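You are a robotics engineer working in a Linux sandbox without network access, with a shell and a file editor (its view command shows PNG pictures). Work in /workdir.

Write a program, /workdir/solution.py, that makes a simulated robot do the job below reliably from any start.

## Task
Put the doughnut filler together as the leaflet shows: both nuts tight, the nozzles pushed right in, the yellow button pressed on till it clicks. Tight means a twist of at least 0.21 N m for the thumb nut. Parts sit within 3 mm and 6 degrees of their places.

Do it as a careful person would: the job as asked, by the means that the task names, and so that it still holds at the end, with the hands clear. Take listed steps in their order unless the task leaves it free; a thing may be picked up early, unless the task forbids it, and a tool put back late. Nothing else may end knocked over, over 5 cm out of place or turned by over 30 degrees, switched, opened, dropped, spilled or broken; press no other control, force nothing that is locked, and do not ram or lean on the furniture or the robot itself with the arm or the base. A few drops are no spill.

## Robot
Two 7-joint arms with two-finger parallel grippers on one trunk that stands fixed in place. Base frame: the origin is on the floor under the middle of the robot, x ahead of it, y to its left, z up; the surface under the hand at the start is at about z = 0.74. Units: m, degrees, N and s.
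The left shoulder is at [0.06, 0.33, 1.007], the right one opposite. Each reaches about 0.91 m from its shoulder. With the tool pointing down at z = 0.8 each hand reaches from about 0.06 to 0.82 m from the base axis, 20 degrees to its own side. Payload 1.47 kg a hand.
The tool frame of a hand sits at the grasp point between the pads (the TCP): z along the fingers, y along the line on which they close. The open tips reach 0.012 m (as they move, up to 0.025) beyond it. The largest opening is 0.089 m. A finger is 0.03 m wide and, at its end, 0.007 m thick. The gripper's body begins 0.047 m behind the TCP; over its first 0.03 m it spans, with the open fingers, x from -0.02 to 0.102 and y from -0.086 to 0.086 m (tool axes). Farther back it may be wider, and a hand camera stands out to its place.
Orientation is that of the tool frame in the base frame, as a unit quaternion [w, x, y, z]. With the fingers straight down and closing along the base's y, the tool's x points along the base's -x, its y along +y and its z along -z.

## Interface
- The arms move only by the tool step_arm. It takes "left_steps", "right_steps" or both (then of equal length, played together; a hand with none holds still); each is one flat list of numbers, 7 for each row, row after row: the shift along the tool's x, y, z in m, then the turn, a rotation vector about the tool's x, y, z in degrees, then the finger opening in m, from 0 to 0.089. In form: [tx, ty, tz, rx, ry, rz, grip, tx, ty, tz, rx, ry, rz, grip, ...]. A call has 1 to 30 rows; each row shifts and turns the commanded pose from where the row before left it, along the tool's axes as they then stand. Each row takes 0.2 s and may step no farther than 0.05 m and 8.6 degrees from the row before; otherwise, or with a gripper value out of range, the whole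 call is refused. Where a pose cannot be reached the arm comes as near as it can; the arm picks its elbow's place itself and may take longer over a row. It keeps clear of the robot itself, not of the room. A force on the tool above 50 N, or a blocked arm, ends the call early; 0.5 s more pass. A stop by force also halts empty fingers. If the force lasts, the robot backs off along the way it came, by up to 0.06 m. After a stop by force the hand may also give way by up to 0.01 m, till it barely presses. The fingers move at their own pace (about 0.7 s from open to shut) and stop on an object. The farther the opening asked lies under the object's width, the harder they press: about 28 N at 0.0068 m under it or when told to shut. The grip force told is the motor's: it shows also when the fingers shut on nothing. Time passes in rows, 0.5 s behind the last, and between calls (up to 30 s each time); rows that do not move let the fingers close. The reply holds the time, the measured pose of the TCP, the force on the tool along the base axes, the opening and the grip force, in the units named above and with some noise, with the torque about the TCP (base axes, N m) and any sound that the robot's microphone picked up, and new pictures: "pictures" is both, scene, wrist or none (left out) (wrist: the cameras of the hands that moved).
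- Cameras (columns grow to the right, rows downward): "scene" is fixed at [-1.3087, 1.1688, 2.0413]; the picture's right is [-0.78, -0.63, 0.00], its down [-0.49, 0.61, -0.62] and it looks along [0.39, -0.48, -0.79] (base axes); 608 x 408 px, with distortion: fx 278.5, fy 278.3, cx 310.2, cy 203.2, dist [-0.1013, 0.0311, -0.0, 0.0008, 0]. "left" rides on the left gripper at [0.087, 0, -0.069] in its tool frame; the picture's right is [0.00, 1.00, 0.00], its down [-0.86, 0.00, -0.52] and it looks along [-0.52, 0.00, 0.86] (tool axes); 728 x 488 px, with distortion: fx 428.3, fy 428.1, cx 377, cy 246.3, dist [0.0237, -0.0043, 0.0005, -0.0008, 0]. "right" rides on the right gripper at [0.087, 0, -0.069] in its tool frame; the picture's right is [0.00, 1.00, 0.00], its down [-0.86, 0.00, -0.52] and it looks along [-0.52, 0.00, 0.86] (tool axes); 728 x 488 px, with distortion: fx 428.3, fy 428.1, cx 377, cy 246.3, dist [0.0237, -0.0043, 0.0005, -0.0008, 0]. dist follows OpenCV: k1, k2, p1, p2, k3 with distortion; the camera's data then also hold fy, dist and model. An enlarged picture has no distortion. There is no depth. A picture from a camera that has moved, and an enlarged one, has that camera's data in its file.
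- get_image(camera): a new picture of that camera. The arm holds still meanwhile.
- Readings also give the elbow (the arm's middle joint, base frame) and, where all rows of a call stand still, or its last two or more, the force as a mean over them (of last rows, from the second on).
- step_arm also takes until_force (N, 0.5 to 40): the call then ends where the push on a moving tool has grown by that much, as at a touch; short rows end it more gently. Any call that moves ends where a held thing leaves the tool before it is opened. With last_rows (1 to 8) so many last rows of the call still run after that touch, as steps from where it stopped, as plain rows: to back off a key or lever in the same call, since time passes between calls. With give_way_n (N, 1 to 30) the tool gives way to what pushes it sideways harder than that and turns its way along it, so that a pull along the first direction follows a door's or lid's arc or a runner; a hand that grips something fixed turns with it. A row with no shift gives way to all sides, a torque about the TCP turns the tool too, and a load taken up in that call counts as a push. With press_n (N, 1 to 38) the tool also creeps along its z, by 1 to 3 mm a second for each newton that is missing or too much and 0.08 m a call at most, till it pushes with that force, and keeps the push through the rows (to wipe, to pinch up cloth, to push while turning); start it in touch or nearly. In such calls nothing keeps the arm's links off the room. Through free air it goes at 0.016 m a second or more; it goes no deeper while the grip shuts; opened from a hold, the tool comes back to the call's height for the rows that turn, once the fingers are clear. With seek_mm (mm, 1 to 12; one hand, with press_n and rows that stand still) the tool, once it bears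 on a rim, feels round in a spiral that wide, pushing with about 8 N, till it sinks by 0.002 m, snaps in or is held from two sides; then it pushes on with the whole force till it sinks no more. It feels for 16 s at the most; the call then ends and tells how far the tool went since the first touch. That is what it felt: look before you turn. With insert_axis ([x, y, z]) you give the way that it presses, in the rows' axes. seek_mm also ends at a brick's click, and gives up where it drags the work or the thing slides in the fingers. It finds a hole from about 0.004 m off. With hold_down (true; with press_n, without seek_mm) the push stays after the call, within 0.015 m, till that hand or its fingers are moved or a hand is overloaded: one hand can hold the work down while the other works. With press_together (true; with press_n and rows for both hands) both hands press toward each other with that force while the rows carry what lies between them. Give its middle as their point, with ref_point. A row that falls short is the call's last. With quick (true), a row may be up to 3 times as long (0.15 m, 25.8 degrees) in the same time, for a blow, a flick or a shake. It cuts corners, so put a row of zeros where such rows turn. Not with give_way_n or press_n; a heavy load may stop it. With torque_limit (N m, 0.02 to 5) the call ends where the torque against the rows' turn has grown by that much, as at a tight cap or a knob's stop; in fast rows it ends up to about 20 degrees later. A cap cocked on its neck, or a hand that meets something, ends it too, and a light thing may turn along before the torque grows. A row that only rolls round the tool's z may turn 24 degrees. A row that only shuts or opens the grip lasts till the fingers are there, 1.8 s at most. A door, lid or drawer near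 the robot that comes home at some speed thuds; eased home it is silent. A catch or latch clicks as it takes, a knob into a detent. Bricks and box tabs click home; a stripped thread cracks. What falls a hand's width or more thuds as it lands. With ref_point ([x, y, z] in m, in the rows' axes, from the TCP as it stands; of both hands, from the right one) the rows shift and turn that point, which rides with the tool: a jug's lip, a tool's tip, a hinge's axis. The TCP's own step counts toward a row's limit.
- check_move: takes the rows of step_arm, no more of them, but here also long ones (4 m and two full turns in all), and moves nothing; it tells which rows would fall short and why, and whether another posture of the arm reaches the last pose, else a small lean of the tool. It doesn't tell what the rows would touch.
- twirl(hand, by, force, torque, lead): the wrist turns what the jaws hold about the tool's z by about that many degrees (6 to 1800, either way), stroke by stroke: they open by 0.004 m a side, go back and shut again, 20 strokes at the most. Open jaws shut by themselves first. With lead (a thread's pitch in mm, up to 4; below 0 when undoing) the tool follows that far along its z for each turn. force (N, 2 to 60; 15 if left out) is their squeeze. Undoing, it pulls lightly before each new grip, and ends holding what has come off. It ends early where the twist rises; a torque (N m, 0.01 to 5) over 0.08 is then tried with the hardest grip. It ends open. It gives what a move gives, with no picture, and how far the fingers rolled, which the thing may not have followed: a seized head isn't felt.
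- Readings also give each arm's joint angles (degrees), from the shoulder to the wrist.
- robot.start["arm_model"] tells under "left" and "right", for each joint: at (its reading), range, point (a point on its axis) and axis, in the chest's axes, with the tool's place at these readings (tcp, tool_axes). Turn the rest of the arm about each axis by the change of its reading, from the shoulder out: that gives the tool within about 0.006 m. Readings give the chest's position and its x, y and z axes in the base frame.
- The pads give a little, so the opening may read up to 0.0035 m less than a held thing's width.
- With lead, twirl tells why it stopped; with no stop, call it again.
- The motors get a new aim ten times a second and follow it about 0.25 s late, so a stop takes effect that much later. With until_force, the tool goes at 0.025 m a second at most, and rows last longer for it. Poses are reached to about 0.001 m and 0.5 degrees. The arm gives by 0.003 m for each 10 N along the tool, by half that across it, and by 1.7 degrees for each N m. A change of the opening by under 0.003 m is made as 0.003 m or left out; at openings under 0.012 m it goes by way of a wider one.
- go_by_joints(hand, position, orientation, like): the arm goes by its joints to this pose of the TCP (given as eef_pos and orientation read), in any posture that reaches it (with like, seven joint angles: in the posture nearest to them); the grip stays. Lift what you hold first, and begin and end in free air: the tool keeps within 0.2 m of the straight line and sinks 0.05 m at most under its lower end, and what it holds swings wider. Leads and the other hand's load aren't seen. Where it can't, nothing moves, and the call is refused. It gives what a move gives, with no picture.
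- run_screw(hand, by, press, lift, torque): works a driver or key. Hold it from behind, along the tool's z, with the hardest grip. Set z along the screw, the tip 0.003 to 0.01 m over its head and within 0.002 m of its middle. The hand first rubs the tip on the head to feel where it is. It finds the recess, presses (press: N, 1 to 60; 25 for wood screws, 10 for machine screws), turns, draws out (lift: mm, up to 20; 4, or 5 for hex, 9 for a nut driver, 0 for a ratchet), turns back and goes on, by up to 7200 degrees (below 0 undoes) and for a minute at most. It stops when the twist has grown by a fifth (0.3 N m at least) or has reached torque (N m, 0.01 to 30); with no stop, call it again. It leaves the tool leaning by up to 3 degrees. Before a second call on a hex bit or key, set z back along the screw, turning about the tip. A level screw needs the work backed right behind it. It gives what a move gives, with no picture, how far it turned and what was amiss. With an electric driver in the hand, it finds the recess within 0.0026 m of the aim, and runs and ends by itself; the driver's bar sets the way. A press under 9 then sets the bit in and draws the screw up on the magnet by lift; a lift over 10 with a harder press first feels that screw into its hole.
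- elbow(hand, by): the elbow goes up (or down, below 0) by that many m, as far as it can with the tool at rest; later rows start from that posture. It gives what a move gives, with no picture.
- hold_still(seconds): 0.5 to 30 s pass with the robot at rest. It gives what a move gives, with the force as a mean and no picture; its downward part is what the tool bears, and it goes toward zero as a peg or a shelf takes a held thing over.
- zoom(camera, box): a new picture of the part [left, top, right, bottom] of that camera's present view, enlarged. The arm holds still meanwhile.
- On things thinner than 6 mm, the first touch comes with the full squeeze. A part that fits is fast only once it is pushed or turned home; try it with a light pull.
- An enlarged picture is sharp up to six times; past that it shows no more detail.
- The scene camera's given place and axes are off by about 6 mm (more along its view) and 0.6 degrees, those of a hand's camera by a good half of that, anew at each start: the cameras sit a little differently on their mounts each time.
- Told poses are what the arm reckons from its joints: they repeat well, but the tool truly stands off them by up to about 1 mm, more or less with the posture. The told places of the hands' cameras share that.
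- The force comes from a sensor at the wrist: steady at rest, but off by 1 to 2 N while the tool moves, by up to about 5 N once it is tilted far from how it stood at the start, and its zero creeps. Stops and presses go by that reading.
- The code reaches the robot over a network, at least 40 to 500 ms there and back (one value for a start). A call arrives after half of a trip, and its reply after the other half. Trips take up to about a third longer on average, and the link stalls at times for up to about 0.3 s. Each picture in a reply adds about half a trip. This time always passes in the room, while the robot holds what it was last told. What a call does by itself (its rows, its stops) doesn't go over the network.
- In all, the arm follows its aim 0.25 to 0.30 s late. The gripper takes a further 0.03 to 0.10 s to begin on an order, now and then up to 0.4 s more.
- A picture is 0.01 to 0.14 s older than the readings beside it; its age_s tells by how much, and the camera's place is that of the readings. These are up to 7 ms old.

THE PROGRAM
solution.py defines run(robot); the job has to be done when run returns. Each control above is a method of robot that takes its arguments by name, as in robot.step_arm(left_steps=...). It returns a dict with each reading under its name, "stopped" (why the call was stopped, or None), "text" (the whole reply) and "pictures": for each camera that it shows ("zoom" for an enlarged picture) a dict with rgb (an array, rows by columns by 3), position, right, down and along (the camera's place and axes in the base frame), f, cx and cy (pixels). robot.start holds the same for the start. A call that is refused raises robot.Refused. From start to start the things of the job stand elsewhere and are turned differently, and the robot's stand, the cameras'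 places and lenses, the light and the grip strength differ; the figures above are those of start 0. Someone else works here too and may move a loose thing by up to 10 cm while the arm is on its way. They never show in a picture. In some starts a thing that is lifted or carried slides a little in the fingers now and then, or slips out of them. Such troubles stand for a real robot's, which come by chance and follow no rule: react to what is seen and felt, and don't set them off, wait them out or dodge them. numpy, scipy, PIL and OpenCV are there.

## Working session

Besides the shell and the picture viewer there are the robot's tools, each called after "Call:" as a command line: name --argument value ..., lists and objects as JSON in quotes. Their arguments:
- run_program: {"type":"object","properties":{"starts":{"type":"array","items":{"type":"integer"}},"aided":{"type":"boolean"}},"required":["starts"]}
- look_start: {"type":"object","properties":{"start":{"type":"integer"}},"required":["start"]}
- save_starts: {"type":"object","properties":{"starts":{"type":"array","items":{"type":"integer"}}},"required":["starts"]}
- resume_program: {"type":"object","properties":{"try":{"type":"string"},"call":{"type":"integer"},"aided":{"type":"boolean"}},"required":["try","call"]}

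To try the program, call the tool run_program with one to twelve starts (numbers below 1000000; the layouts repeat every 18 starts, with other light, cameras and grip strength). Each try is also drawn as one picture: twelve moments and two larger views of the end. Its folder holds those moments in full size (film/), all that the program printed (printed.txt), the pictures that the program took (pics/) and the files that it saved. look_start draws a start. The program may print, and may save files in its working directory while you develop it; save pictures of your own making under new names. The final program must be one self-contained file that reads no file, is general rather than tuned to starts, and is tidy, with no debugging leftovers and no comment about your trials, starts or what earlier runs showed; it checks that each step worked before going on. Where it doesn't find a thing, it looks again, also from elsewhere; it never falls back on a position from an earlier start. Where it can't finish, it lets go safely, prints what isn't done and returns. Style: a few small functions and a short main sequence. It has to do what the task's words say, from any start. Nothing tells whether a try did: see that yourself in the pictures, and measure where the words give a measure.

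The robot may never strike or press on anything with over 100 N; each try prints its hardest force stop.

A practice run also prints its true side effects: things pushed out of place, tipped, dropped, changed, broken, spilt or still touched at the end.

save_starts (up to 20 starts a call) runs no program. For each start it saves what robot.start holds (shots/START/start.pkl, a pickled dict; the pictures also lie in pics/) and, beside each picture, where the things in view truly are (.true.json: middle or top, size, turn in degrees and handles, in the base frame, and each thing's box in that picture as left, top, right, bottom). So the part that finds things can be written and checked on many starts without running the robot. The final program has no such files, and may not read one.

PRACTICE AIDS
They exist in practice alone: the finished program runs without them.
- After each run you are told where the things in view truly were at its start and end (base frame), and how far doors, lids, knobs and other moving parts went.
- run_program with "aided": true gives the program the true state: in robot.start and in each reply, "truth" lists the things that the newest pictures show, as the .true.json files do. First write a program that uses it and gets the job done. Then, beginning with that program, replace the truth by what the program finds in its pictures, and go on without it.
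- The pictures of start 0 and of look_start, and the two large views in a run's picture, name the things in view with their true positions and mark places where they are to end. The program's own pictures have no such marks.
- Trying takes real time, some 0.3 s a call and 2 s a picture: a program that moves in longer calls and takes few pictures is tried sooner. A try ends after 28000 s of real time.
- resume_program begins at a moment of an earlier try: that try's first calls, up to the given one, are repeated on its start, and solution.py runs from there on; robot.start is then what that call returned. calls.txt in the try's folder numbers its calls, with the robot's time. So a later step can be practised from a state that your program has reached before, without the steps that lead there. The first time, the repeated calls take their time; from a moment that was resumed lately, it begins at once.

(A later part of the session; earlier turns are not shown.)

```bash
cd /workdir; cat src/g_task.py
```

```text
# ---------------------------------------------------------------- handling

SIDEWAYS = np.array([0, 1.5, 0, 0, 0, 1.0])     # how closing fingers shift a part, in the tool frame
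SLIDING = np.array([3, 0.3, 3, 0.3, 4, 0.3])    # how it can slide between them
CLOSE = np.array([1.5, 1.5, 0.7, 0, 0, 0.5])    # how far the filler may be off its last known place
PLAY = np.array([0.7, 0.7, 0, 0, 0, 0.3])       # the play of a part on its seat
PITCH, TIGHT = 1.25, 0.3


def close_on(arm, part, grasp):
    """Moves the open fingers in round a part and grips it."""
    T = part.pose @ grasp.pose
    arm.go(T @ pose(z=-30))
    arm.feel(T, 5, 8)
    if arm.off(T) > 3:
        note("  met", arm.reply["stopped"], desc(inv(T) @ arm.pose))  #DEV
        raise Setback(f"the fingers met something on the way to the {part.name}")
    arm.grasp = grasp
    arm.grip(grasp.width - 8)
    note("  gripped", arm.width, arm.reply[arm.hand + "_grasp_force"], "force", arm.force, "off", desc(inv(T) @ arm.pose))  #DEV
    if not arm.grips() or arm.width > grasp.width + 8:
        raise Setback(f"the {part.name} is not between the fingers")
    arm.load, arm.hold, arm.origin = part, inv(arm.pose) @ part.pose, None


def take(bench, part, plan):
    """Hovers over a part, makes sure of where it is, and grips it; returns how clearly it was seen."""
    arm, expected = plan.arm, part.pose
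    arm.opening = plan.grasp.opening
    bench.tried.append((arm, expected @ plan.grasp.pose))
    bench.travel(arm, expected @ plan.grasp.pose @ pose(z=-HOVER))
    turn = 4 if part.name.startswith("nut") else part.ways <= 2 or expected[2, 2] < 0.99
    view = arm.look()
    quality = fit([part], [view], FLAT * [1, 1, 1, 1, 1, turn], bench.things())
    note("pick", part.name, arm.hand, "lean %.0f" % np.degrees(np.arccos(-arm.pose[2, 2].clip(-1, 1))), "view", view.index, "q %.2f" % quality, "moved", desc(inv(expected) @ part.pose))  #DEV
    if quality < 0.2:
        part.pose = expected
        if part not in bench.found:
            raise Setback(f"the {part.name} is not where it was")
    close_on(arm, part, plan.grasp)
    return quality


def pick_up(bench, part, plan):
    arm, clearness = plan.arm, take(bench, part, plan)
    view = arm.look().unmasked()
    before = arm.hold  #DEV
    fit([part], [view], SIDEWAYS, frame=arm.pose)
    arm.hold = inv(arm.pose) @ part.pose
    quality = fit([part], [view], SLIDING / 2, frame=arm.pose)
    if part.ways <= 2 and quality < 0.55 * clearness and part not in bench.found:
        raise Setback(f"the {part.name} has moved between the fingers")
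    arm.seen, arm.origin = inv(arm.pose) @ part.pose, arm.pose @ arm.hold
    note("  held view", view.index, "q %.2f" % quality, "side", desc(arm.hold @ inv(before)), "seen", desc(arm.seen @ inv(arm.hold)))  #DEV
    arm.go(shifted(arm.aim, 30 * UP), 10)
    note("  lifted", arm.width, "force", arm.force)  #DEV


def release(arm, back=HOVER):
    """Opens the fingers and draws the hand back along them."""
    if arm.load:
        arm.load = None
        arm.grip(arm.grasp.opening)
    arm.go(arm.aim @ pose(z=-back), 17)


def set_down(arm):
    """Lowers the held part till it rests on something, and lets go of it."""
    height = carry(arm.load.pose, arm.load.hull)[:, 2].min() - TABLE
    if not arm.feel(shifted(arm.aim, -UP * (height + 10)), 5, 5):
        raise Setback(f"there is nothing under the {arm.load.name}")
    release(arm)


def lay_down(bench, arm, place):
    over = shifted(place @ inv(arm.hold), 25 * UP)
    bench.carry_over(arm, over)
    arm.go(over, 15)
    set_down(arm)


def meet(bench, first, second):
    """Brings the hands face to face, at the first of the planned places to which both arms find a way."""
    bench.rise(first.arm)
    second.arm.grip(second.grasp.opening)
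    for place in first.target[:10]:
        with contextlib.suppress(NoWay):
            first.arm.swing(place @ inv(first.arm.hold) @ pose(z=-STAND_OFF))
            second.arm.swing(place @ second.grasp.pose @ pose(z=-STAND_OFF))
            return first.arm.go(place @ inv(first.arm.hold), 15)
        note("  no way to meet")  #DEV
    raise Setback("the hands found no way to each other")


def hand_over(bench, part, first, second):
    """Passes a part from the hand that holds it to the other."""
    giver, taker = first.arm, second.arm
    meet(bench, first, second)
    try:
        taker.go(part.pose @ second.grasp.pose @ pose(z=-HOVER))
        view, expected = taker.look(), part.pose
        quality = fit([part], [view], SLIDING + 1, [Body(gripper_solids(giver.width), giver.pose)], giver.pose)
        note("  handover view", view.index, "q %.2f" % quality, "moved", desc(inv(expected) @ part.pose), giver.force, taker.force)  #DEV
        if not quality > 0.3:
            part.pose = expected
        close_on(taker, part, second.grasp)
        taker.origin = second.target
    except Setback:
        taker.grip(second.grasp.opening)
        release(taker, STAND_OFF)
        raise
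    release(giver, STAND_OFF)


def drag_out(bench, part):
    """Draws a part that no hand can grip out into the open, with the fingertips pressed on it."""
    arm, T, shift = plan_drag(bench, part)
    note("drag", arm.hand, desc(T), shift)  #DEV
    arm.opening = 0
    bench.tried.append((arm, T))
    bench.travel(arm, T @ pose(z=-HOVER))
    arm.go(T @ pose(z=-10), 15)
    arm.feel(shifted(T, -4 * UP), 2.5, 4)
    note("  touched", desc(inv(T) @ arm.pose), arm.force)  #DEV
    press(arm, UP, 4 + part.radius / 15, [np.r_[shift @ arm.pose[:3, :3] / 15, 0, 0, 0]] * 15)
    note("  dragged", (arm.pose - T)[:3, 3], arm.force, odd(arm))  #DEV
    release(arm)


def shift_to_rest(bench, step):
    """Brings a part that no hand can fit from where it lies to a better rest, or at least out into the open."""
    part, plans = bench.parts[step.part], plan_shift(bench, step)
    if plans:
        note("shift", len(plans), "to", desc(plans[-1].target))  #DEV
        pick_up(bench, part, plans[0])
        if len(plans) > 1:
            hand_over(bench, part, *plans)
        lay_down(bench, plans[-1].arm, plans[-1].target)
    else:
        drag_out(bench, part)
    find(bench, part)


def search_fingers(part, view, tool):
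    """Finds a part that has slid or swung far between the pads; returns how well it fits there, and its pose."""
    pads, ranked, found = tool @ pose(z=15), [], []
    slides = pads @ np.array([pose(x, 0, z) for x in range(-18, 19, 3) for z in range(-6, 31, 3)]) @ inv(pads)
    for lean, roll in itertools.product(range(-39, 40, 3), (-6, -3, 0, 3, 6)):
        place = pads @ pose(0, 0, 0, 0, lean, roll) @ inv(pads) @ part.pose
        scores = likeness(part, [view], place, slides @ place, 1.5)
        ranked.append((scores.max(), slides[scores.argmax()] @ place))
    for _, part.pose in sorted(ranked, key=lambda item: -item[0])[:8]:
        fit([part], [view], SLIDING + 1, frame=tool)
        found.append((np.nan_to_num(fit([part], [view], SLIDING + 1, frame=tool)), part.pose))
    return max(found, key=lambda item: item[0])


def check_hold(bench, arm, view):
    """Allows for the held part having slid in the fingers."""
    part, view = arm.load, view.unmasked()
    part.pose = arm.pose @ arm.seen
    unmoved = fit([part], [view], np.full(6, 0.02), frame=arm.pose)
    quality = fit([part], [view], SLIDING, frame=arm.pose)
    lost = quality < (0.26 if part.radius > 50 else 0.13)
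    if lost or unmoved < 0.2:
        near, far = (quality, part.pose), search_fingers(part, view, arm.pose)
        quality, part.pose = far if lost or far[0] > max(quality + 0.2, 0.5) else near
        note("  searched fingers q %.2f %.2f" % (near[0], far[0]))  #DEV
    if lost and quality < 0.35 and part not in bench.found:
        raise Setback(f"the {part.name} has shifted in the fingers")
    seen = inv(arm.pose) @ part.pose
    slid = norm(carry(seen, part.hull) - carry(arm.seen, part.hull), axis=1).max()
    note("  hold view", view.index, "q %.2f %.2f" % (unmoved, quality), "slid %.1f" % slid, desc(seen @ inv(arm.seen)))  #DEV
    if quality > max(unmoved + 0.15, 0.3) and slid > 1.5:
        arm.hold, arm.seen = seen @ inv(arm.seen) @ arm.hold, seen
    part.pose = arm.pose @ arm.hold


def check_machine(bench, views, others=()):
    """Corrects the filler's place by these pictures, if they show enough of it."""
    known = [body.pose for body in bench.machine]
    for body in bench.machine:
        body.pose = shifted(body.pose, (TABLE - known[0][2, 3]) * UP)
    quality = fit(bench.machine, views, CLOSE, others, least=60)
    note("  machine view", [view.index for view in views], "q %.2f" % quality, "moved", desc(inv(known[0]) @ bench.machine[0].pose)[:4])  #DEV
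    if quality < 0.22:
        for body, place in zip(bench.machine, known):
            body.pose = place
        if bench.machine[0] not in bench.found:
            raise Setback("the filler is not where it was")


def line_up(bench, arm, step, way):
    """Brings the held part before its seat and looks at both; returns the tool pose that seats it."""
    def home():
        return shifted(seat_of(bench, step) @ way @ inv(arm.hold), (TABLE - bench.machine[0].pose[2, 3]) * UP)

    bench.carry_over(arm, shifted(home(), approach_of(bench, step)))
    views = []
    for _ in range(2):
        views.append(arm.look())
        check_machine(bench, views)
        before = seat_of(bench, step)  #DEV
        if bench.parts[step.host] is not bench.machine[0]:
            fit([bench.parts[step.host]], views, PLAY, bench.machine, least=30)
            note("  host moved", desc(inv(before) @ seat_of(bench, step))[:4])  #DEV
        check_hold(bench, arm, views[-1])
        over = shifted(home(), approach_of(bench, step))
        if arm.off(over) < 5:
            break
        arm.go(over, 5, until_force=10)
    return home()


def press(arm, axis, force, rows=np.zeros((10, 6)), **options):
    """Pushes against the axis with this force, through these rows."""
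    arm.play(rows, press_n=force, insert_axis=(-axis @ arm.pose[:3, :3]).tolist(), **options)


def waggle(arm, axis):
    """Turns a long part to and fro under a light push, for when only one of its ends has gone in."""
    turns = np.diff(np.r_[0, np.sin(np.arange(1, 17) * np.pi / 4) * np.linspace(0.5, 1.5, 16)])
    press(arm, axis, 5, [np.r_[0, 0, 0, turn * axis @ arm.pose[:3, :3]] for turn in turns])


def peck(arm, home):
    """Taps round the collar with the hopper's spigot till that goes in; each tap narrows down where the hole is.

    The spigot lands on the rim, or a step lower if its pilot is in the hole; the hand may then give way by a step.
    """
    def within(radius, distance):
        return 1 / (1 + np.exp(5 * np.minimum(distance - radius, 10)))

    x, y, error = np.mgrid[-15:15.1:0.25, -15:15.1:0.25, -3:3.1:0.5]
    odds = (np.exp(-(x * x + y * y) / 4) + 0.05 * np.exp(-(x * x + y * y) / 50)) * np.exp(-error ** 2 / 4)
    for _ in range(25):
        dx, dy, short = (arm.pose - home)[:3, 3]
        if short < 11:
            return
        miss = np.hypot(x - dx, y - dy)
        pilot, rim, lifted = (np.exp(-2 * (short - error - 17.7 - step) ** 2) for step in (-2.7, 0, 2.7))
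        odds *= (0.01 + (rim + lifted / 5) * (1 - within(2.8, miss))
                 + (pilot + rim / 5) * within(2.8, miss)) * (1 - within(0.7, miss))
        odds = cv2.GaussianBlur(odds / odds.sum(), (0, 0), 0.6)
        home_in, near = (cv2.filter2D(odds.sum(2), -1, within(r, np.hypot(x, y)[..., 0])) for r in (0.7, 2.8))
        best = (3 * home_in + near * (1 - near)).argmax()
        over = shifted(home, [x[..., 0].flat[best], y[..., 0].flat[best], 23])
        note("    peck %.1f %.1f -> %.1f; next %.1f %.1f p %.2f %.2f" % (dx, dy, short, *(over - home)[:2, 3], home_in.flat[best], near.flat[best]), arm.force, odd(arm)[:200])  #DEV
        arm.follow([shifted(arm.aim, (23 - short) * UP), over, over])
        arm.feel(shifted(over, -14 * UP), 0.8, 3)


def insert(arm, step, home, axis):
    """Slides the held part on, feeling round for the way where it catches; says whether it got there."""
    def short():
        return (arm.pose - home)[:3, 3] @ axis

    def state(what):  #DEV
        note("  " + what, bool(arm.reply["stopped"]), "short %.1f" % short(), "off", desc(inv(shifted(home, axis * short())) @ arm.pose), arm.force, arm.reply[arm.hand + "_moment"], arm.heard)  #DEV
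    long = arm.load.ways <= 2
    arm.go(shifted(home, axis * (step.travel - step.left + 4)), 5, until_force=10)
    for leeway in (2, 3, 4):
        arm.feel(shifted(arm.aim, -axis * (short() + 1.5)), 2.5, 5)
        state("lowered")  #DEV
        if short() > 11 and arm.load.name == "hopper":
            peck(arm, home)
            state("pecked")  #DEV
        elif short() > leeway:
            press(arm, axis, 6 if long else 9, np.zeros((2, 6)), seek_mm=4)
            state("sought")  #DEV
        if short() > leeway and long:
            waggle(arm, axis)
            state("waggled")  #DEV
        if arm.off(shifted(home, axis * short())) > (3.5 if long else 15) or "hopper" in step.part and short() > 11:
            break
        if short() < leeway:
            return True
    return False


def place(bench, step):
    """Takes a part to its seat, if need be by way of a better rest, and enters it there."""
    part = bench.parts[step.part]
    for _ in range(4):
        plan = plan_step(bench, step)
        if plan:
            break
        shift_to_rest(bench, step)
    else:
        raise Setback(f"no hand can bring the {part.name} to its place")
    arm, way, axis = plan.arm, inv(seat_of(bench, step)) @ plan.target, seat_of(bench, step)[:3, 2]
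    pick_up(bench, part, plan)
    for _ in range(3):
        home = line_up(bench, arm, step, way)
        if insert(arm, step, home, axis):
            arm.origin = None
            return arm
        arm.go(shifted(arm.aim, axis * (step.travel + 15 - (arm.pose - home)[:3, 3] @ axis)), 10)
    raise Setback(f"the {part.name} does not go on")


def hold_entered(bench, step):
    plan = plan_hold(bench, step)
    if plan is None:
        raise NoWay(f"no hand can get at the {step.part}")
    take(bench, bench.parts[step.part], plan)
    return plan.arm


def screw_down(bench, step, arm):
    """Turns a nut that sits on its stud down to its place, or on till it is tight."""
    if arm and arm.pose[2, 2] > -0.999:
        release(arm)
    if not (arm and arm.load):
        arm = hold_entered(bench, step)
    nut, arm.load, rolled = arm.load, None, 0
    start, left = arm.pose[:3, 3], np.clip(misfit(bench, step)[1], 0, step.left)
    arm.opening = arm.grasp.opening - 5
    while rolled < (3600 if step.fastening == "tighten" else 360 * left / PITCH):
        stopped = arm.call("twirl", hand=arm.hand, by=720, force=20, torque=TIGHT, lead=PITCH)
        rolled += abs(arm.reply["fingers rolled"])
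        note("  twirled", odd(arm), "at", arm.pose[:3, 3] - start, arm.width, arm.force)  #DEV
        arm.opening = arm.width
        if stopped:
            break
        yaw = np.degrees(np.arctan2(-arm.pose[0, 1], arm.pose[1, 1]))
        arm.go(pose(*start - UP * min(left, rolled * PITCH / 360), yaw) @ DOWN, 2)
    if step.fastening == "tighten" and "torque" not in (stopped or ""):
        raise Setback(f"the {nut.name} did not get tight ({stopped})")
    return arm


def push_in(bench, step, arm):
    """Pushes an entered nozzle right in."""
    arm = arm or hold_entered(bench, step)
    for force in (10, 14, 18):
        press(arm, seat_of(bench, step)[:3, 2], force)
        note("  pushed", force, odd(arm)[:150], np.array(misfit(bench, step)), arm.force)  #DEV
        if misfit(bench, step)[1] < 1.5:
            break
    return arm


def click_on(bench, step, arm):
    """Presses on the entered button with shut fingers till it clicks."""
    if arm:
        release(arm)
    button, plan = bench.parts[step.part], plan_hold(bench, step)
    if plan is None:
        raise NoWay("no hand can get at the button")
    arm, T = plan.arm, touching(button.pose @ plan.grasp.pose, np.r_[button.centre()[:2], button.top()])
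    arm.opening = 0
    bench.travel(arm, shifted(T, 25 * UP))
    arm.feel(shifted(T, -6 * UP), 2.5, 5)
    note("  touched", odd(arm)[:100], desc(inv(T) @ arm.pose), arm.force)  #DEV
    for force in (20, 30, 38, 38):
        if not any("snap" in hand.heard for hand in bench.arms):
            press(arm, UP, force)
            note("  pressed", force, odd(arm)[:100], desc(inv(T) @ arm.pose), arm.force, [k for k in arm.reply if "hear" in k])  #DEV
    if not any("snap" in hand.heard for hand in bench.arms):
        print("The button was pressed as hard as the hand can, but no click was heard.")
    arm.go(shifted(T, 25 * UP), 8)
    arm.opening = plan.grasp.opening
    return arm


FASTENINGS = {"run down": screw_down, "tighten": screw_down, "push": push_in, "click": click_on}


def is_seated(bench, step, leeway):
    side, short, turn = misfit(bench, step)
    if step.fastening == "run down":
        short = max(short, 0)
    return np.hypot(side, short) < leeway and turn < leeway * (2 if bench.parts[step.part].ways > 2 else 0.7)


def check_base(bench, views, part):
    """Corrects the base's place by its own edges, so that the parts on it cannot hand down an error."""
    base, known = bench.machine[0], bench.machine[0].pose
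    quality = fit([base], views, FLAT / [2, 2, 1, 1, 1, 4], [*bench.machine, part], least=120)
    note("  base alone q %.2f" % quality, "moved", desc(inv(known) @ base.pose)[:4])  #DEV
    if not quality > 0.4:
        base.pose = known


def sits(bench, step, views, leeway, clearness=0.25):
    """Whether these pictures show the part in its place."""
    part, lobed, found = bench.parts[step.part], "nut" in step.part, []
    part.pose = nearest_way(part, seat_of(bench, step))
    check_machine(bench, views, [part])
    if len(views) > 2:
        check_base(bench, views, part)
    seat, slack = nearest_way(part, seat_of(bench, step)), np.array([0.7, 0.7, 4, 2, 2, 15 if lobed else 0.7])
    for part.pose in [seat, seat @ pose(yaw=30)][:1 + lobed]:
        found.append((np.nan_to_num(fit([part], views, slack, bench.machine, frame=part.pose)), part.pose))
    quality, part.pose = max(found, key=lambda item: item[0])
    note("  placed view", [view.index for view in views], "q %.2f" % quality, "misfit", np.array(misfit(bench, step)))  #DEV
    if quality < clearness or not is_seated(bench, step, leeway):
        return False
    part.pose = nearest_way(part, seat)
    fit([part], views, PLAY, bench.machine)
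    return True


def look_round(bench, arm, step):
    return bench.look_at(arm, seat_of(bench, step)[:3, 3], (-90, 0, 90), 1000)


def check_seat(bench, arm, step):
    """Looks whether the part that the hand has just left sits in its place.

    One picture may do for a round part; a doubt gets more, and so does a long part, as others are lined up by it.
    """
    views = [arm.look()]
    plainly = bench.parts[step.part].ways > 2 and sits(bench, step, views, 2)
    if not (plainly or sits(bench, step, views + look_round(bench, arm, step), 2.8)):
        raise Setback(f"the {step.part} does not sit in its place")


def is_entered(bench, step):
    """Whether the part is on its seat already: ready to be fastened, or right down if it needs no fastening."""
    side, short, turn = misfit(bench, step)
    if step.fastening:
        return side < 3.5 and turn < 8 and short < step.travel - 2
    arm = bench.arms_near(seat_of(bench, step)[:3, 3])[0]
    return is_seated(bench, step, 3.5) and sits(bench, step, look_round(bench, arm, step) or [arm.look()], 2.8, 0.15)


def fit_part(bench, step):
    """Does one step of the leaflet, from wherever its part now is."""
    part, fasten = bench.parts[step.part], FASTENINGS.get(step.fastening)
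    bench.machine = [body for body in bench.machine if body is not part]
    arm = None if is_entered(bench, step) else place(bench, step)
    if fasten:
        arm = fasten(bench, step, arm)
    if arm:
        release(arm)
        check_seat(bench, arm, step)
    bench.machine.append(part)


def let_go(bench):
    """Frees both hands, whatever they were doing, and lifts them clear."""
    for arm in bench.arms:
        with contextlib.suppress(Setback):
            if arm.load and arm.origin is not None:
                lay_down(bench, arm, arm.origin)
        with contextlib.suppress(Setback):
            if arm.load and arm.origin is not None:
                set_down(arm)
        with contextlib.suppress(Setback):
            if arm.load or arm.pose[2, 3] < bench.ceiling():
                arm.load = None
                arm.grip(max(arm.opening, arm.width + 8))
                release(arm)
        with contextlib.suppress(Setback):
            bench.rise(arm)


def attempt(bench, part, action, tries=6):
    """Does something with a part; after a setback, lets go, finds things anew and tries again, in time another way."""
    bench.found, bench.tried, bench.shunned = set(), [], []
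    for arm in bench.arms:
        arm.heard = ""
    for count in range(tries):
        try:
            if count:
                find(bench, part)
            return action()
        except Setback as setback:
            print(f"{part.name}: {setback}")
            note("SETBACK", setback, desc(part.pose))  #DEV
            bench.shunned = [] if isinstance(setback, NoWay) and bench.shunned else bench.tried[1:]
            let_go(bench)
            if "filler" in str(setback):
                find(bench, bench.machine[0])
    raise Setback(f"the {part.name} could not be dealt with")


def pull_needed(bench):
    """The shift toward the robot that brings the base within reach for all steps."""
    base, front = bench.machine[0], -unit(sum(board.pose[:3, 1] for board in bench.boards))
    room = min((board.pose - base.pose)[:3, 3] @ front for board in bench.boards) + 105
    counts = {}
    for distance in np.arange(0, max(room, 1), 15):
        counts[distance] = steps_out_of_reach(bench, shifted(base.pose, front * distance))
        if counts[distance] == 0:
            break
    note("pull", "room", room, {int(k): v for k, v in counts.items()})  #DEV
    return front * min(counts, key=counts.get)


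def bring_base_near(bench):
    """Slides the base by its plinth, in short strokes, while it stands too far off to be worked on."""
    base = bench.machine[0]
    for _ in range(3):
        start, shift = base.pose, pull_needed(bench)
        if not shift.any():
            return
        shift = unit(shift) * min(norm(shift) + 15, 50)
        plan = plan_move(bench, base, base.grasps, [shifted(start, shift)])
        if plan is None:
            raise Setback("no hand can pull the base nearer")
        try:
            take(bench, base, plan)
            plan.arm.follow(plan.arm.path(shifted(plan.arm.aim, shift), 6))
            note("  pulled", plan.arm.reply["stopped"], plan.arm.force, plan.arm.width, desc(inv(shifted(start, shift)) @ base.pose))  #DEV
            release(plan.arm)
        finally:
            base.pose = shifted(start, (base.pose - start)[:3, 3] * [1, 1, 0])
        find(bench, base)


def run(robot):
    bench, to_do = Bench(robot), list(STEPS)
    try:
        survey(bench)
        checkpoint(bench, "survey")  #DEV
        attempt(bench, bench.parts["base"], functools.partial(bring_base_near, bench))
        for step in STEPS:
            checkpoint(bench, label(step))  #DEV
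            attempt(bench, bench.parts[step.part], functools.partial(fit_part, bench, step))
            to_do.pop(0)
    except Setback as setback:
        print(f"Not finished: {setback}. Still to be fitted: {', '.join({step.part: None for step in to_do})}.")
    finally:
        let_go(bench)
```

```bash
cd /workdir; cat src/d_arm.py src/f_plan.py
```

```text
# ---------------------------------------------------------------- the arms

CAMERA = pose(87, 0, -69, pitch=-31.1) @ pose(yaw=90)
WIDE = 89.0
JOINT_RANGES = np.array([[-140, 140], [-80, 118], [-175, 175], [38, 181], [-175, 175], [-95, 178], [-175, 175.0]])
UPPER_ARM, FOREARM, WRIST = np.array([[52.5, 0, 293], [-77.5, 0, 342.5], [-76, 0, 247]])
FOREARM_TUBE = Body([Cone(62, z, 62, z + 30, pose(FOREARM[0])) for z in range(120, 390, 30)])


def about(axis, angles):
    return Rotation.from_rotvec(np.outer(angles, np.eye(3)[axis])).as_matrix()


def posture(side, T):
    """The easiest joint angles for this tool pose and their strain (inf if out of reach); side is +1 for left."""
    q7 = np.radians(np.arange(-174, 175, 2.0)).repeat(2)
    R6 = T[:3, :3] @ np.diag([-1, -1, 1]) @ about(2, -q7)
    d6 = (T[:3, 3] - shoulder(side)) @ R6 - WRIST
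    with np.errstate(invalid="ignore"):
        cosine = ((d6 ** 2).sum(1) - UPPER_ARM @ UPPER_ARM - FOREARM @ FOREARM) / 2 / norm(UPPER_ARM) / norm(FOREARM)
        q4 = np.arccos(cosine) + np.arctan2(*UPPER_ARM[::2]) - np.arctan2(*FOREARM[::2])
        d4 = about(1, -np.nan_to_num(q4)) @ UPPER_ARM + FOREARM
        swing = np.arccos(d4[:, 2] / np.hypot(d6[:, 0], d6[:, 2]))
    q6 = np.arctan2(-d6[:, 0], d6[:, 2]) + np.resize([1, -1], len(q7)) * swing
    solved = np.isfinite(q4 + q6)
    if not solved.any():
        return None, np.inf
    q4, q6, q7, d4, d6, R6 = (a[solved] for a in (q4, q6, q7, d4, d6, R6))
    d5 = np.einsum("nij,nj->ni", about(1, q6), d6)
    q5 = np.arctan2(-d5[:, 1] * d4[:, 0], d5[:, 0] * d4[:, 0])
    R3 = R6 @ about(1, -q6) @ about(2, -q5) @ about(1, -q4)
    q = np.c_[np.arctan2(R3[:, 1, 2], R3[:, 0, 2]), np.arccos(np.clip(R3[:, 2, 2], -1, 1)),
              np.arctan2(R3[:, 2, 1], -R3[:, 2, 0]), q4, q5, q6, q7]
    q = np.degrees(q) * np.resize([-side, 1], 7)
    q = np.vstack([q, q * [1, -1, 1, 1, 1, 1, 1] + [180, 0, 180, 0, 0, 0, 0]])
    middle = JOINT_RANGES.mean(1)
    q = (q - middle + 180) % 360 - 180 + middle
    room = np.minimum(q - JOINT_RANGES[:, 0], JOINT_RANGES[:, 1] - q)
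    strain = (q[:, 2] / 60) ** 2 + (q[:, 4] / 60) ** 2 + (np.maximum(0, 20 - room) ** 2).sum(1) / 200
    strain[(room.min(1) < 0) | (strain > 4)] = np.inf
    return q[strain.argmin()], strain.min()


def shoulder(side):
    return np.array([60, 330 * side, 1007.0])


def elbow(side, T):
    """The forearm's pose for this tool pose."""
    q = posture(side, T)[0]
    return pose(*shoulder(side), -side * q[0], q[1]) @ pose(yaw=-side * q[2]) @ pose(*UPPER_ARM, 0, q[3])


class Arm:
    def __init__(self, robot, hand):
        self.robot, self.hand, self.side = robot, hand, 1 if hand == "left" else -1
        self.mount, self.opening = np.zeros(6), WIDE
        self.load, self.grasp = None, None      # the held part and how it was pinched
        self.hold = None                        # its pose in the tool frame
        self.seen = None                        # that pose as the camera alone makes it out
        self.origin = None                      # where the held part was taken from
        self.heard = ""                         # the sounds since this was last cleared
        self.read(robot.start)
        self.aim = self.pose                    # the commanded pose

    def read(self, reply):
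        self.reply, self.width = reply, 1000 * reply[self.hand + "_width"]
        self.force = np.array(reply[self.hand + "_ft_force"])
        self.pose = pose(*1000 * np.array(reply[self.hand + "_eef_pos"]))
        self.pose[:3, :3] = Rotation.from_quat(np.roll(reply[self.hand + "_orientation"], -1)).as_matrix()
        if self.load:
            self.load.pose = self.pose @ self.hold

    def call(self, control, aim=None, **arguments):
        """Works a control that is meant to end at `aim`; returns why it stopped early, if it did."""
        try:
            self.read(getattr(self.robot, control)(**arguments))
        except self.robot.Refused as refusal:
            raise NoWay(f"{control} was refused: {refusal}") from None
        self.aim = self.pose if aim is None or self.reply["stopped"] or self.off(aim) > 8 else aim
        self.heard += "".join(line for line in self.reply["text"].splitlines() if line.startswith("heard"))
        if self.load and (not self.grips() or "left the tool" in (self.reply["stopped"] or "")):
            part, self.load = self.load, None
            raise Setback(f"the {part.name} slipped out of the fingers")
        return self.reply["stopped"]

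    def grips(self):
        return self.width > max(0.8, self.grasp.width - 5)

    def play(self, rows, aim=None, **options):
        """Plays rows of (shift, turn) at the present opening."""
        steps = [float(v) for row in rows for v in (*np.divide(row[:3], 1000), *row[3:], self.opening / 1000)]
        return self.call("step_arm", aim, **{self.hand + "_steps": steps}, **options)

    def follow(self, poses, **options):
        for first in range(0, len(poses), 30):
            leg = poses[first:first + 30]
            rows = [np.r_[(B - A)[:3, 3] @ A[:3, :3], turn_between(A, B)] for A, B in zip([self.aim, *leg], leg)]
            if self.play(rows, leg[-1], **options) or self.off(leg[-1]) > 8:
                break
        return self.reply["stopped"]

    def path(self, T, pace, roll=0.0):
        """Poses on the straight way to T, `pace` mm apart; so much of the turn is made by rolling the wrist."""
        unrolled = T @ pose(yaw=-roll)
        rows = max(norm((T - self.aim)[:3, 3]) / pace, (norm(turn_between(self.aim, unrolled)) + abs(roll)) / 7)
        return [between(self.aim, unrolled, s) @ pose(yaw=s * roll) for s in np.linspace(0, 1, int(rows + 2))[1:]]

    def feel(self, T, pace, force):
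        """Moves toward T till something pushes back with this force."""
        return self.follow(self.path(T, pace), until_force=force)

    def go(self, T, pace=35.0, **options):
        """Glides through free air and makes sure of getting there."""
        stopped = self.follow(self.path(T, pace), **options)
        for _ in range(3):
            if not stopped and self.off(T) > 2:
                note("  go: off by %.1f" % self.off(T))  #DEV
                self.aim = self.pose
                stopped = self.follow(self.path(T, 10), **options)
        if stopped or self.off(T) > 8:
            raise Setback(f"the {self.hand} hand did not arrive ({stopped or 'out of reach'})")

    def off(self, T):
        return max(norm((T - self.pose)[:3, 3]), norm(turn_between(self.pose, T)))

    def swing(self, T):
        """Goes by the joints; for use between poses high over the table."""
        joints, strain = posture(self.side, T)
        if strain == np.inf:
            raise NoWay(f"the {self.hand} hand cannot reach that far")
        orientation = np.roll(Rotation.from_matrix(T[:3, :3]).as_quat(), 1)
        if self.call("go_by_joints", T, hand=self.hand, position=(T[:3, 3] / 1000).tolist(),
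                     orientation=orientation.tolist(), like=joints.tolist()):
            raise Setback(f"the {self.hand} arm was stopped: {self.reply['stopped']}")

    def grip(self, opening):
        self.opening = float(np.clip(opening, 0, WIDE))
        self.play(np.zeros((1, 6)), self.aim)

    def look(self):
        self.play(np.zeros((1, 6)), self.aim, pictures="wrist")
        picture = self.reply["pictures"][self.hand]
        blockers = [carry(self.pose, cloud) for cloud in gripper(round(self.width)).clouds[:8]]
        if self.load:
            blockers.append(carry(self.load.pose, self.load.hull))
        return View(picture, self.mount, blockers)

    def outward(self, point):
        """The bearing of a point from this arm's shoulder."""
        dx, dy, _ = point - shoulder(self.side)
        return np.degrees(np.arctan2(dy, dx))

    def viewpoint(self, target, turn, height):
        """A tool pose, at least `height` up, whose camera looks at the target from about overhead."""
        for lean, tilt in itertools.product(range(0, 60, 8), (15, 30)):
            T = pose(*target, self.outward(target), -lean) @ pose(yaw=turn, pitch=tilt) @ DOWN
            sight = (T @ CAMERA)[:3, 2]
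            T = shifted(T, -T[:3, :3] @ CAMERA[:3, 3])
            T = shifted(T, sight * (height - T[2, 3]) / sight[2])
            if sight[2] < -0.6 and posture(self.side, T)[1] < 1.5:
                return T
        return None


# ---------------------------------------------------------------- planning

HOVER, STAND_OFF = 50.0, 120.0      # how far a hand stands back along its fingers from a part, and from the other hand
Plan = collections.namedtuple("Plan", "cost arm grasp target")


def sweeps_clear(body, hold, poses, others):
    """Whether a body that rides on the tool touches nothing on the straight ways between these poses."""
    for A, B in zip(poses, poses[1:]):
        for share in np.linspace(0, 1, 2 + int(norm((B - A)[:3, 3]) / 30)):
            if clearance(body, between(A, B, share) @ hold, others) < 0.4:
                return False
    return True


def stop_is_clear(bench, arm, part, grasp, place, away):
    """Whether the hand gets to a part at this place empty, and off with it by `away` and upward."""
    T, hold, others = place @ grasp.pose, inv(grasp.pose), bench.things(part) + bench.keep_out
    back, off, opened, shut = T @ pose(z=-HOVER), shifted(T, away), gripper(grasp.opening), gripper(grasp.width)
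    if not (sweeps_clear(shut, np.eye(4), [T, off], others) and sweeps_clear(opened, np.eye(4), [T, back], others)
            and clearance(gripper((grasp.width + grasp.opening) / 2), T, others) > 0
            and clearance(FOREARM_TUBE, elbow(arm.side, T), bench.things(part)) > 0):
        return False
    empty, laden = bench.aloft(arm, back), bench.aloft(arm, off, part, hold, CARRY_MARGIN)
    return (empty is not None and laden is not None and sweeps_clear(opened, np.eye(4), [back, empty], others)
            and sweeps_clear(shut, np.eye(4), [off, laden], others) and sweeps_clear(part, hold, [off, laden], others))


def is_shunned(bench, arm, T):
    return any(other is arm and norm((U - T)[:3, 3]) < 25 and norm(turn_between(U, T)) < 25
               for other, U in bench.shunned)


def best_stop(bench, arm, part, grasp, places, away=30 * UP):
    """The least strain with which the hand can have the part at one of these places, and the tool's pose there."""
    ways = np.reshape([part.alike(place) for place in places], (-1, 4, 4))
    ways = ways[(ways @ grasp.pose)[:, 2, 2] < -0.45]
    hand = carry(grasp.pose, gripper(grasp.width).hull[::5])
    points = hand @ ways[:, :3, :3].transpose(0, 2, 1) + ways[:, None, :3, 3]
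    room = np.min([points[..., 2] - TABLE] + [board.distance(points) for board in bench.boards], axis=(0, 2))
    options = []
    for way in ways[room > 0.4]:
        T = way @ grasp.pose
        strain = posture(arm.side, T)[1]
        if strain < np.inf and not is_shunned(bench, arm, T):
            strain = max(strain, *(posture(arm.side, U)[1] for U in (T @ pose(z=-HOVER), shifted(T, away))))
            options.append((strain + 3 * (1 + T[2, 2]), way))
    for strain, way in sorted(options, key=lambda option: option[0]):
        if strain < np.inf and stop_is_clear(bench, arm, part, grasp, way, away):
            return strain, way @ grasp.pose
    return np.inf, None


def plan_move(bench, part, grasps, targets, away=30 * UP, lift=30 * UP):
    """The easiest hand and grasp to take the part to a target, coming in from `away`; None if there is none."""
    best = Plan(np.inf, None, None, None)
    for grasp, arm in itertools.product(grasps, bench.arms):
        if grasp.cost < best.cost:
            taking, source = best_stop(bench, arm, part, grasp, [part.pose], lift)
            if grasp.cost + taking < best.cost:
                giving, target = best_stop(bench, arm, part, grasp, targets, away)
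                if grasp.cost + taking + giving < best.cost:
                    grasp = grasp._replace(pose=inv(part.pose) @ source)
                    best = Plan(grasp.cost + taking + giving, arm, grasp, target @ inv(grasp.pose))
    return best if best.arm else None


def seat_of(bench, step):
    return bench.parts[step.host].pose @ step.seat


def approach_of(bench, step):
    return seat_of(bench, step)[:3, 2] * (step.travel + 20)


def misfit(bench, step):
    """How far a part is off its seat: sideways, short of it along its axis, and turned."""
    part = bench.parts[step.part]
    seat = nearest_way(part, seat_of(bench, step))
    shift, turn = (inv(seat) @ part.pose)[:3, 3], turn_between(seat, part.pose)
    return norm(shift[:2]), shift[2], norm(turn[:2] if part.ways > 2 else turn)


def nearest_way(part, place):
    return min(part.alike(place), key=lambda way: norm(turn_between(way, part.pose)))


def plan_step(bench, step):
    part = bench.parts[step.part]
    return plan_move(bench, part, part.grasps, [seat_of(bench, step) @ pose(z=step.left)], approach_of(bench, step))


def plan_hold(bench, step):
    """A hold on a part that is entered on its seat; for a nut, one that can turn it."""
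    part, away = bench.parts[step.part], approach_of(bench, step)
    grasps = [grasp for grasp in part.grasps if "nut" not in part.name or norm(grasp.pose[:2, 2:]) < 0.01]
    return plan_move(bench, part, grasps, [part.pose], away, away)


def free_places(bench, step, attitude):
    """Where, on the boards or between them, there is room for the part in this attitude; the handiest first."""
    part = bench.parts[step.part]
    spots = [(board.pose @ rest)[:3, 3] for board, rests in zip(bench.boards, RESTS)
             for rest in rests.values() if rest[2, 3] == BOARD_TOP]
    spots += [bench.spot(share, back) for share in np.linspace(0.3, 0.7, 5) for back in (-120, -50)]
    spots.sort(key=lambda spot: norm(spot[:2] - [430, seat_of(bench, step)[1, 3] / 2]))
    return [shifted(place, UP) for spot in spots for place in lies(part, spot, 0, 90, attitude)
            if clearance(part, shifted(place, 15 * UP), bench.things(part)) > 14]


def good_rests(bench, step):
    """A few free places from which a hand can fit the part."""
    part, found = bench.parts[step.part], []
    start = part.pose
    for part.pose in free_places(bench, step, pose(roll=part.tilts[0])):
        if len(found) < 6 and plan_step(bench, step):
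            found.append(part.pose)
    part.pose = start
    return found


def hands_clear(first, second):
    """Whether one hand can come and take a part from the other, and that one can then let go and leave."""
    for mover, other in ((first, second), (second, first)):
        for back in (0, 15, 30, 60):
            if gap(gripper(mover.opening), mover.pose @ pose(z=-back), gripper(other.width), other.pose) < 3:
                return False
    return True


def meeting_places(bench, part, grasps):
    """Where in the free air the part can be passed from hand to hand, given each arm's grasp; the easiest first."""
    options = []
    for turn in Rotation.random(3000, 0).as_matrix():
        if all(turn[1] @ grasp.pose[:3, 2] * arm.side < -0.6 and turn[2] @ grasp.pose[:3, 2] < 0.1
               for arm, grasp in grasps):
            place = np.block([[turn, np.c_[[500, 0, 1000]]], [0, 0, 0, 1]])
            tools = [place @ grasp.pose for _, grasp in grasps]
            raised = max(bench.above(T, part, inv(T) @ place, SWING_MARGIN)[2, 3] - T[2, 3] for T in tools)
            place = shifted(place, raised * UP)
            options.append((max(posture(arm.side, place @ grasp.pose @ pose(z=-back))[1]
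                                for arm, grasp in grasps for back in (0, STAND_OFF)), place))
    return [place for strain, place in sorted(options, key=lambda option: option[0]) if strain < 2.5]


def plan_handover(bench, part, rests):
    """Plans for one hand to hold out a part that lies badly, and for the other to take it to a rest; or None."""
    ways = part.alike(part.pose)
    spares = sorted(part.spare_grasps, key=lambda grasp: grasp.cost + 3 * (ways @ grasp.pose)[:, 2, 2].min())
    for giver, taker in itertools.permutations(bench.arms_near(part.centre())):
        seconds = [(grasp, best_stop(bench, taker, part, grasp, rests)[1]) for grasp in part.grasps[:30]]
        firsts = ((grasp, best_stop(bench, giver, part, grasp, [part.pose])[1]) for grasp in spares)
        firsts = (grasp._replace(pose=inv(part.pose) @ T) for grasp, T in firsts if T is not None)
        for first in itertools.islice(firsts, 40):
            for (second, T), turn in itertools.product(seconds, part.turns[::1 + part.ways // 8]):
                second = second._replace(pose=turn @ second.pose)
                if T is not None and first.pose[:3, 2] @ second.pose[:3, 2] < 0.2 and hands_clear(first, second):
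                    places = meeting_places(bench, part, [(giver, first), (taker, second)])
                    if len(places) > 2:
                        return Plan(0, giver, first, places), Plan(0, taker, second, T @ inv(second.pose))
    return None


def plan_shift(bench, step):
    """The one plan, or the two of a handover, that get a part to where it lies better; none if it cannot be gripped."""
    part, rests = bench.parts[step.part], good_rests(bench, step)
    plan = plan_move(bench, part, part.grasps, rests)
    plans = [plan] if plan else plan_handover(bench, part, rests)
    if not plans:
        places = [place for place in free_places(bench, step, part.pose) if norm((place - part.pose)[:2, 3]) > 60]
        moves = (plan_move(bench, part, [grasp], places[:16]) for grasp in part.grasps + part.spare_grasps)
        plans = list(itertools.islice(filter(None, moves), 1))
    return plans


def touching(T, point):
    """T shifted so that the lowest edge of the shut fingertips is at this point."""
    tips = carry(T, gripper(0).hull)
    return shifted(T, point - tips[tips[:, 2] < tips[:, 2].min() + 1].mean(0))


def plan_drag(bench, part):
    """A hand, its pose with the shut fingertips on top of the part, and the shift that draws the part into the open."""
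    others, loose = bench.things(part) + bench.keep_out, shifted(part.pose, 8 * UP)
    room = 5 * cv2.distanceTransform(np.uint8(relief([(b, b.pose) for b in others]) < part.centre()[2]), cv2.DIST_L2, 3)
    ends = [part.centre() + 60 * pose(yaw=yaw)[:3, 0] for yaw in range(0, 360, 20)]
    ends.sort(key=lambda end: norm(end - bench.spot(0.5, -60)) - min(room[tuple(cell(end)[::-1])], 100) * 1.5)
    shifts = [shift for shift in ends[:9] - part.centre()
              if sweeps_clear(part, np.eye(4), [shifted(loose, shift / 4), shifted(loose, shift)], bench.things(part))]
    column = part.centre() + np.outer(range(80), UP)
    top = column[np.flatnonzero(part.distance(column) < 1).max(initial=0)]
    for shift, lean, arm, turn in itertools.product(shifts, range(0, 61, 15), bench.arms_near(top), range(0, 360, 30)):
        T = touching(pose(yaw=arm.outward(top), pitch=-lean) @ pose(yaw=turn) @ DOWN, top)
        way = [T @ pose(z=-HOVER), T, shifted(T, shift), shifted(T, shift) @ pose(z=-HOVER)]
        if all(posture(arm.side, U)[1] < 2 for U in way) and not is_shunned(bench, arm, T):
            high = bench.aloft(arm, way[0])
            if (high is not None and sweeps_clear(gripper(0), np.eye(4), [high, *way], others)
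                    and clearance(FOREARM_TUBE, elbow(arm.side, T), bench.things(part)) > 0):
                return arm, T, shift
    raise NoWay(f"no hand can get at the {part.name}")


def steps_out_of_reach(bench, place):
    """How many of the steps up to the nuts no hand could do with the base at this place."""
    known, count = {part: part.pose for part in bench.parts.values()}, 0
    bench.parts["base"].pose = place
    for step in STEPS[:8]:
        count += plan_step(bench, step) is None
        bench.parts[step.part].pose = seat_of(bench, step)
        count += step.part.startswith("nut") and plan_hold(bench, step) is None
    for part, old in known.items():
        part.pose = old
    return count
```

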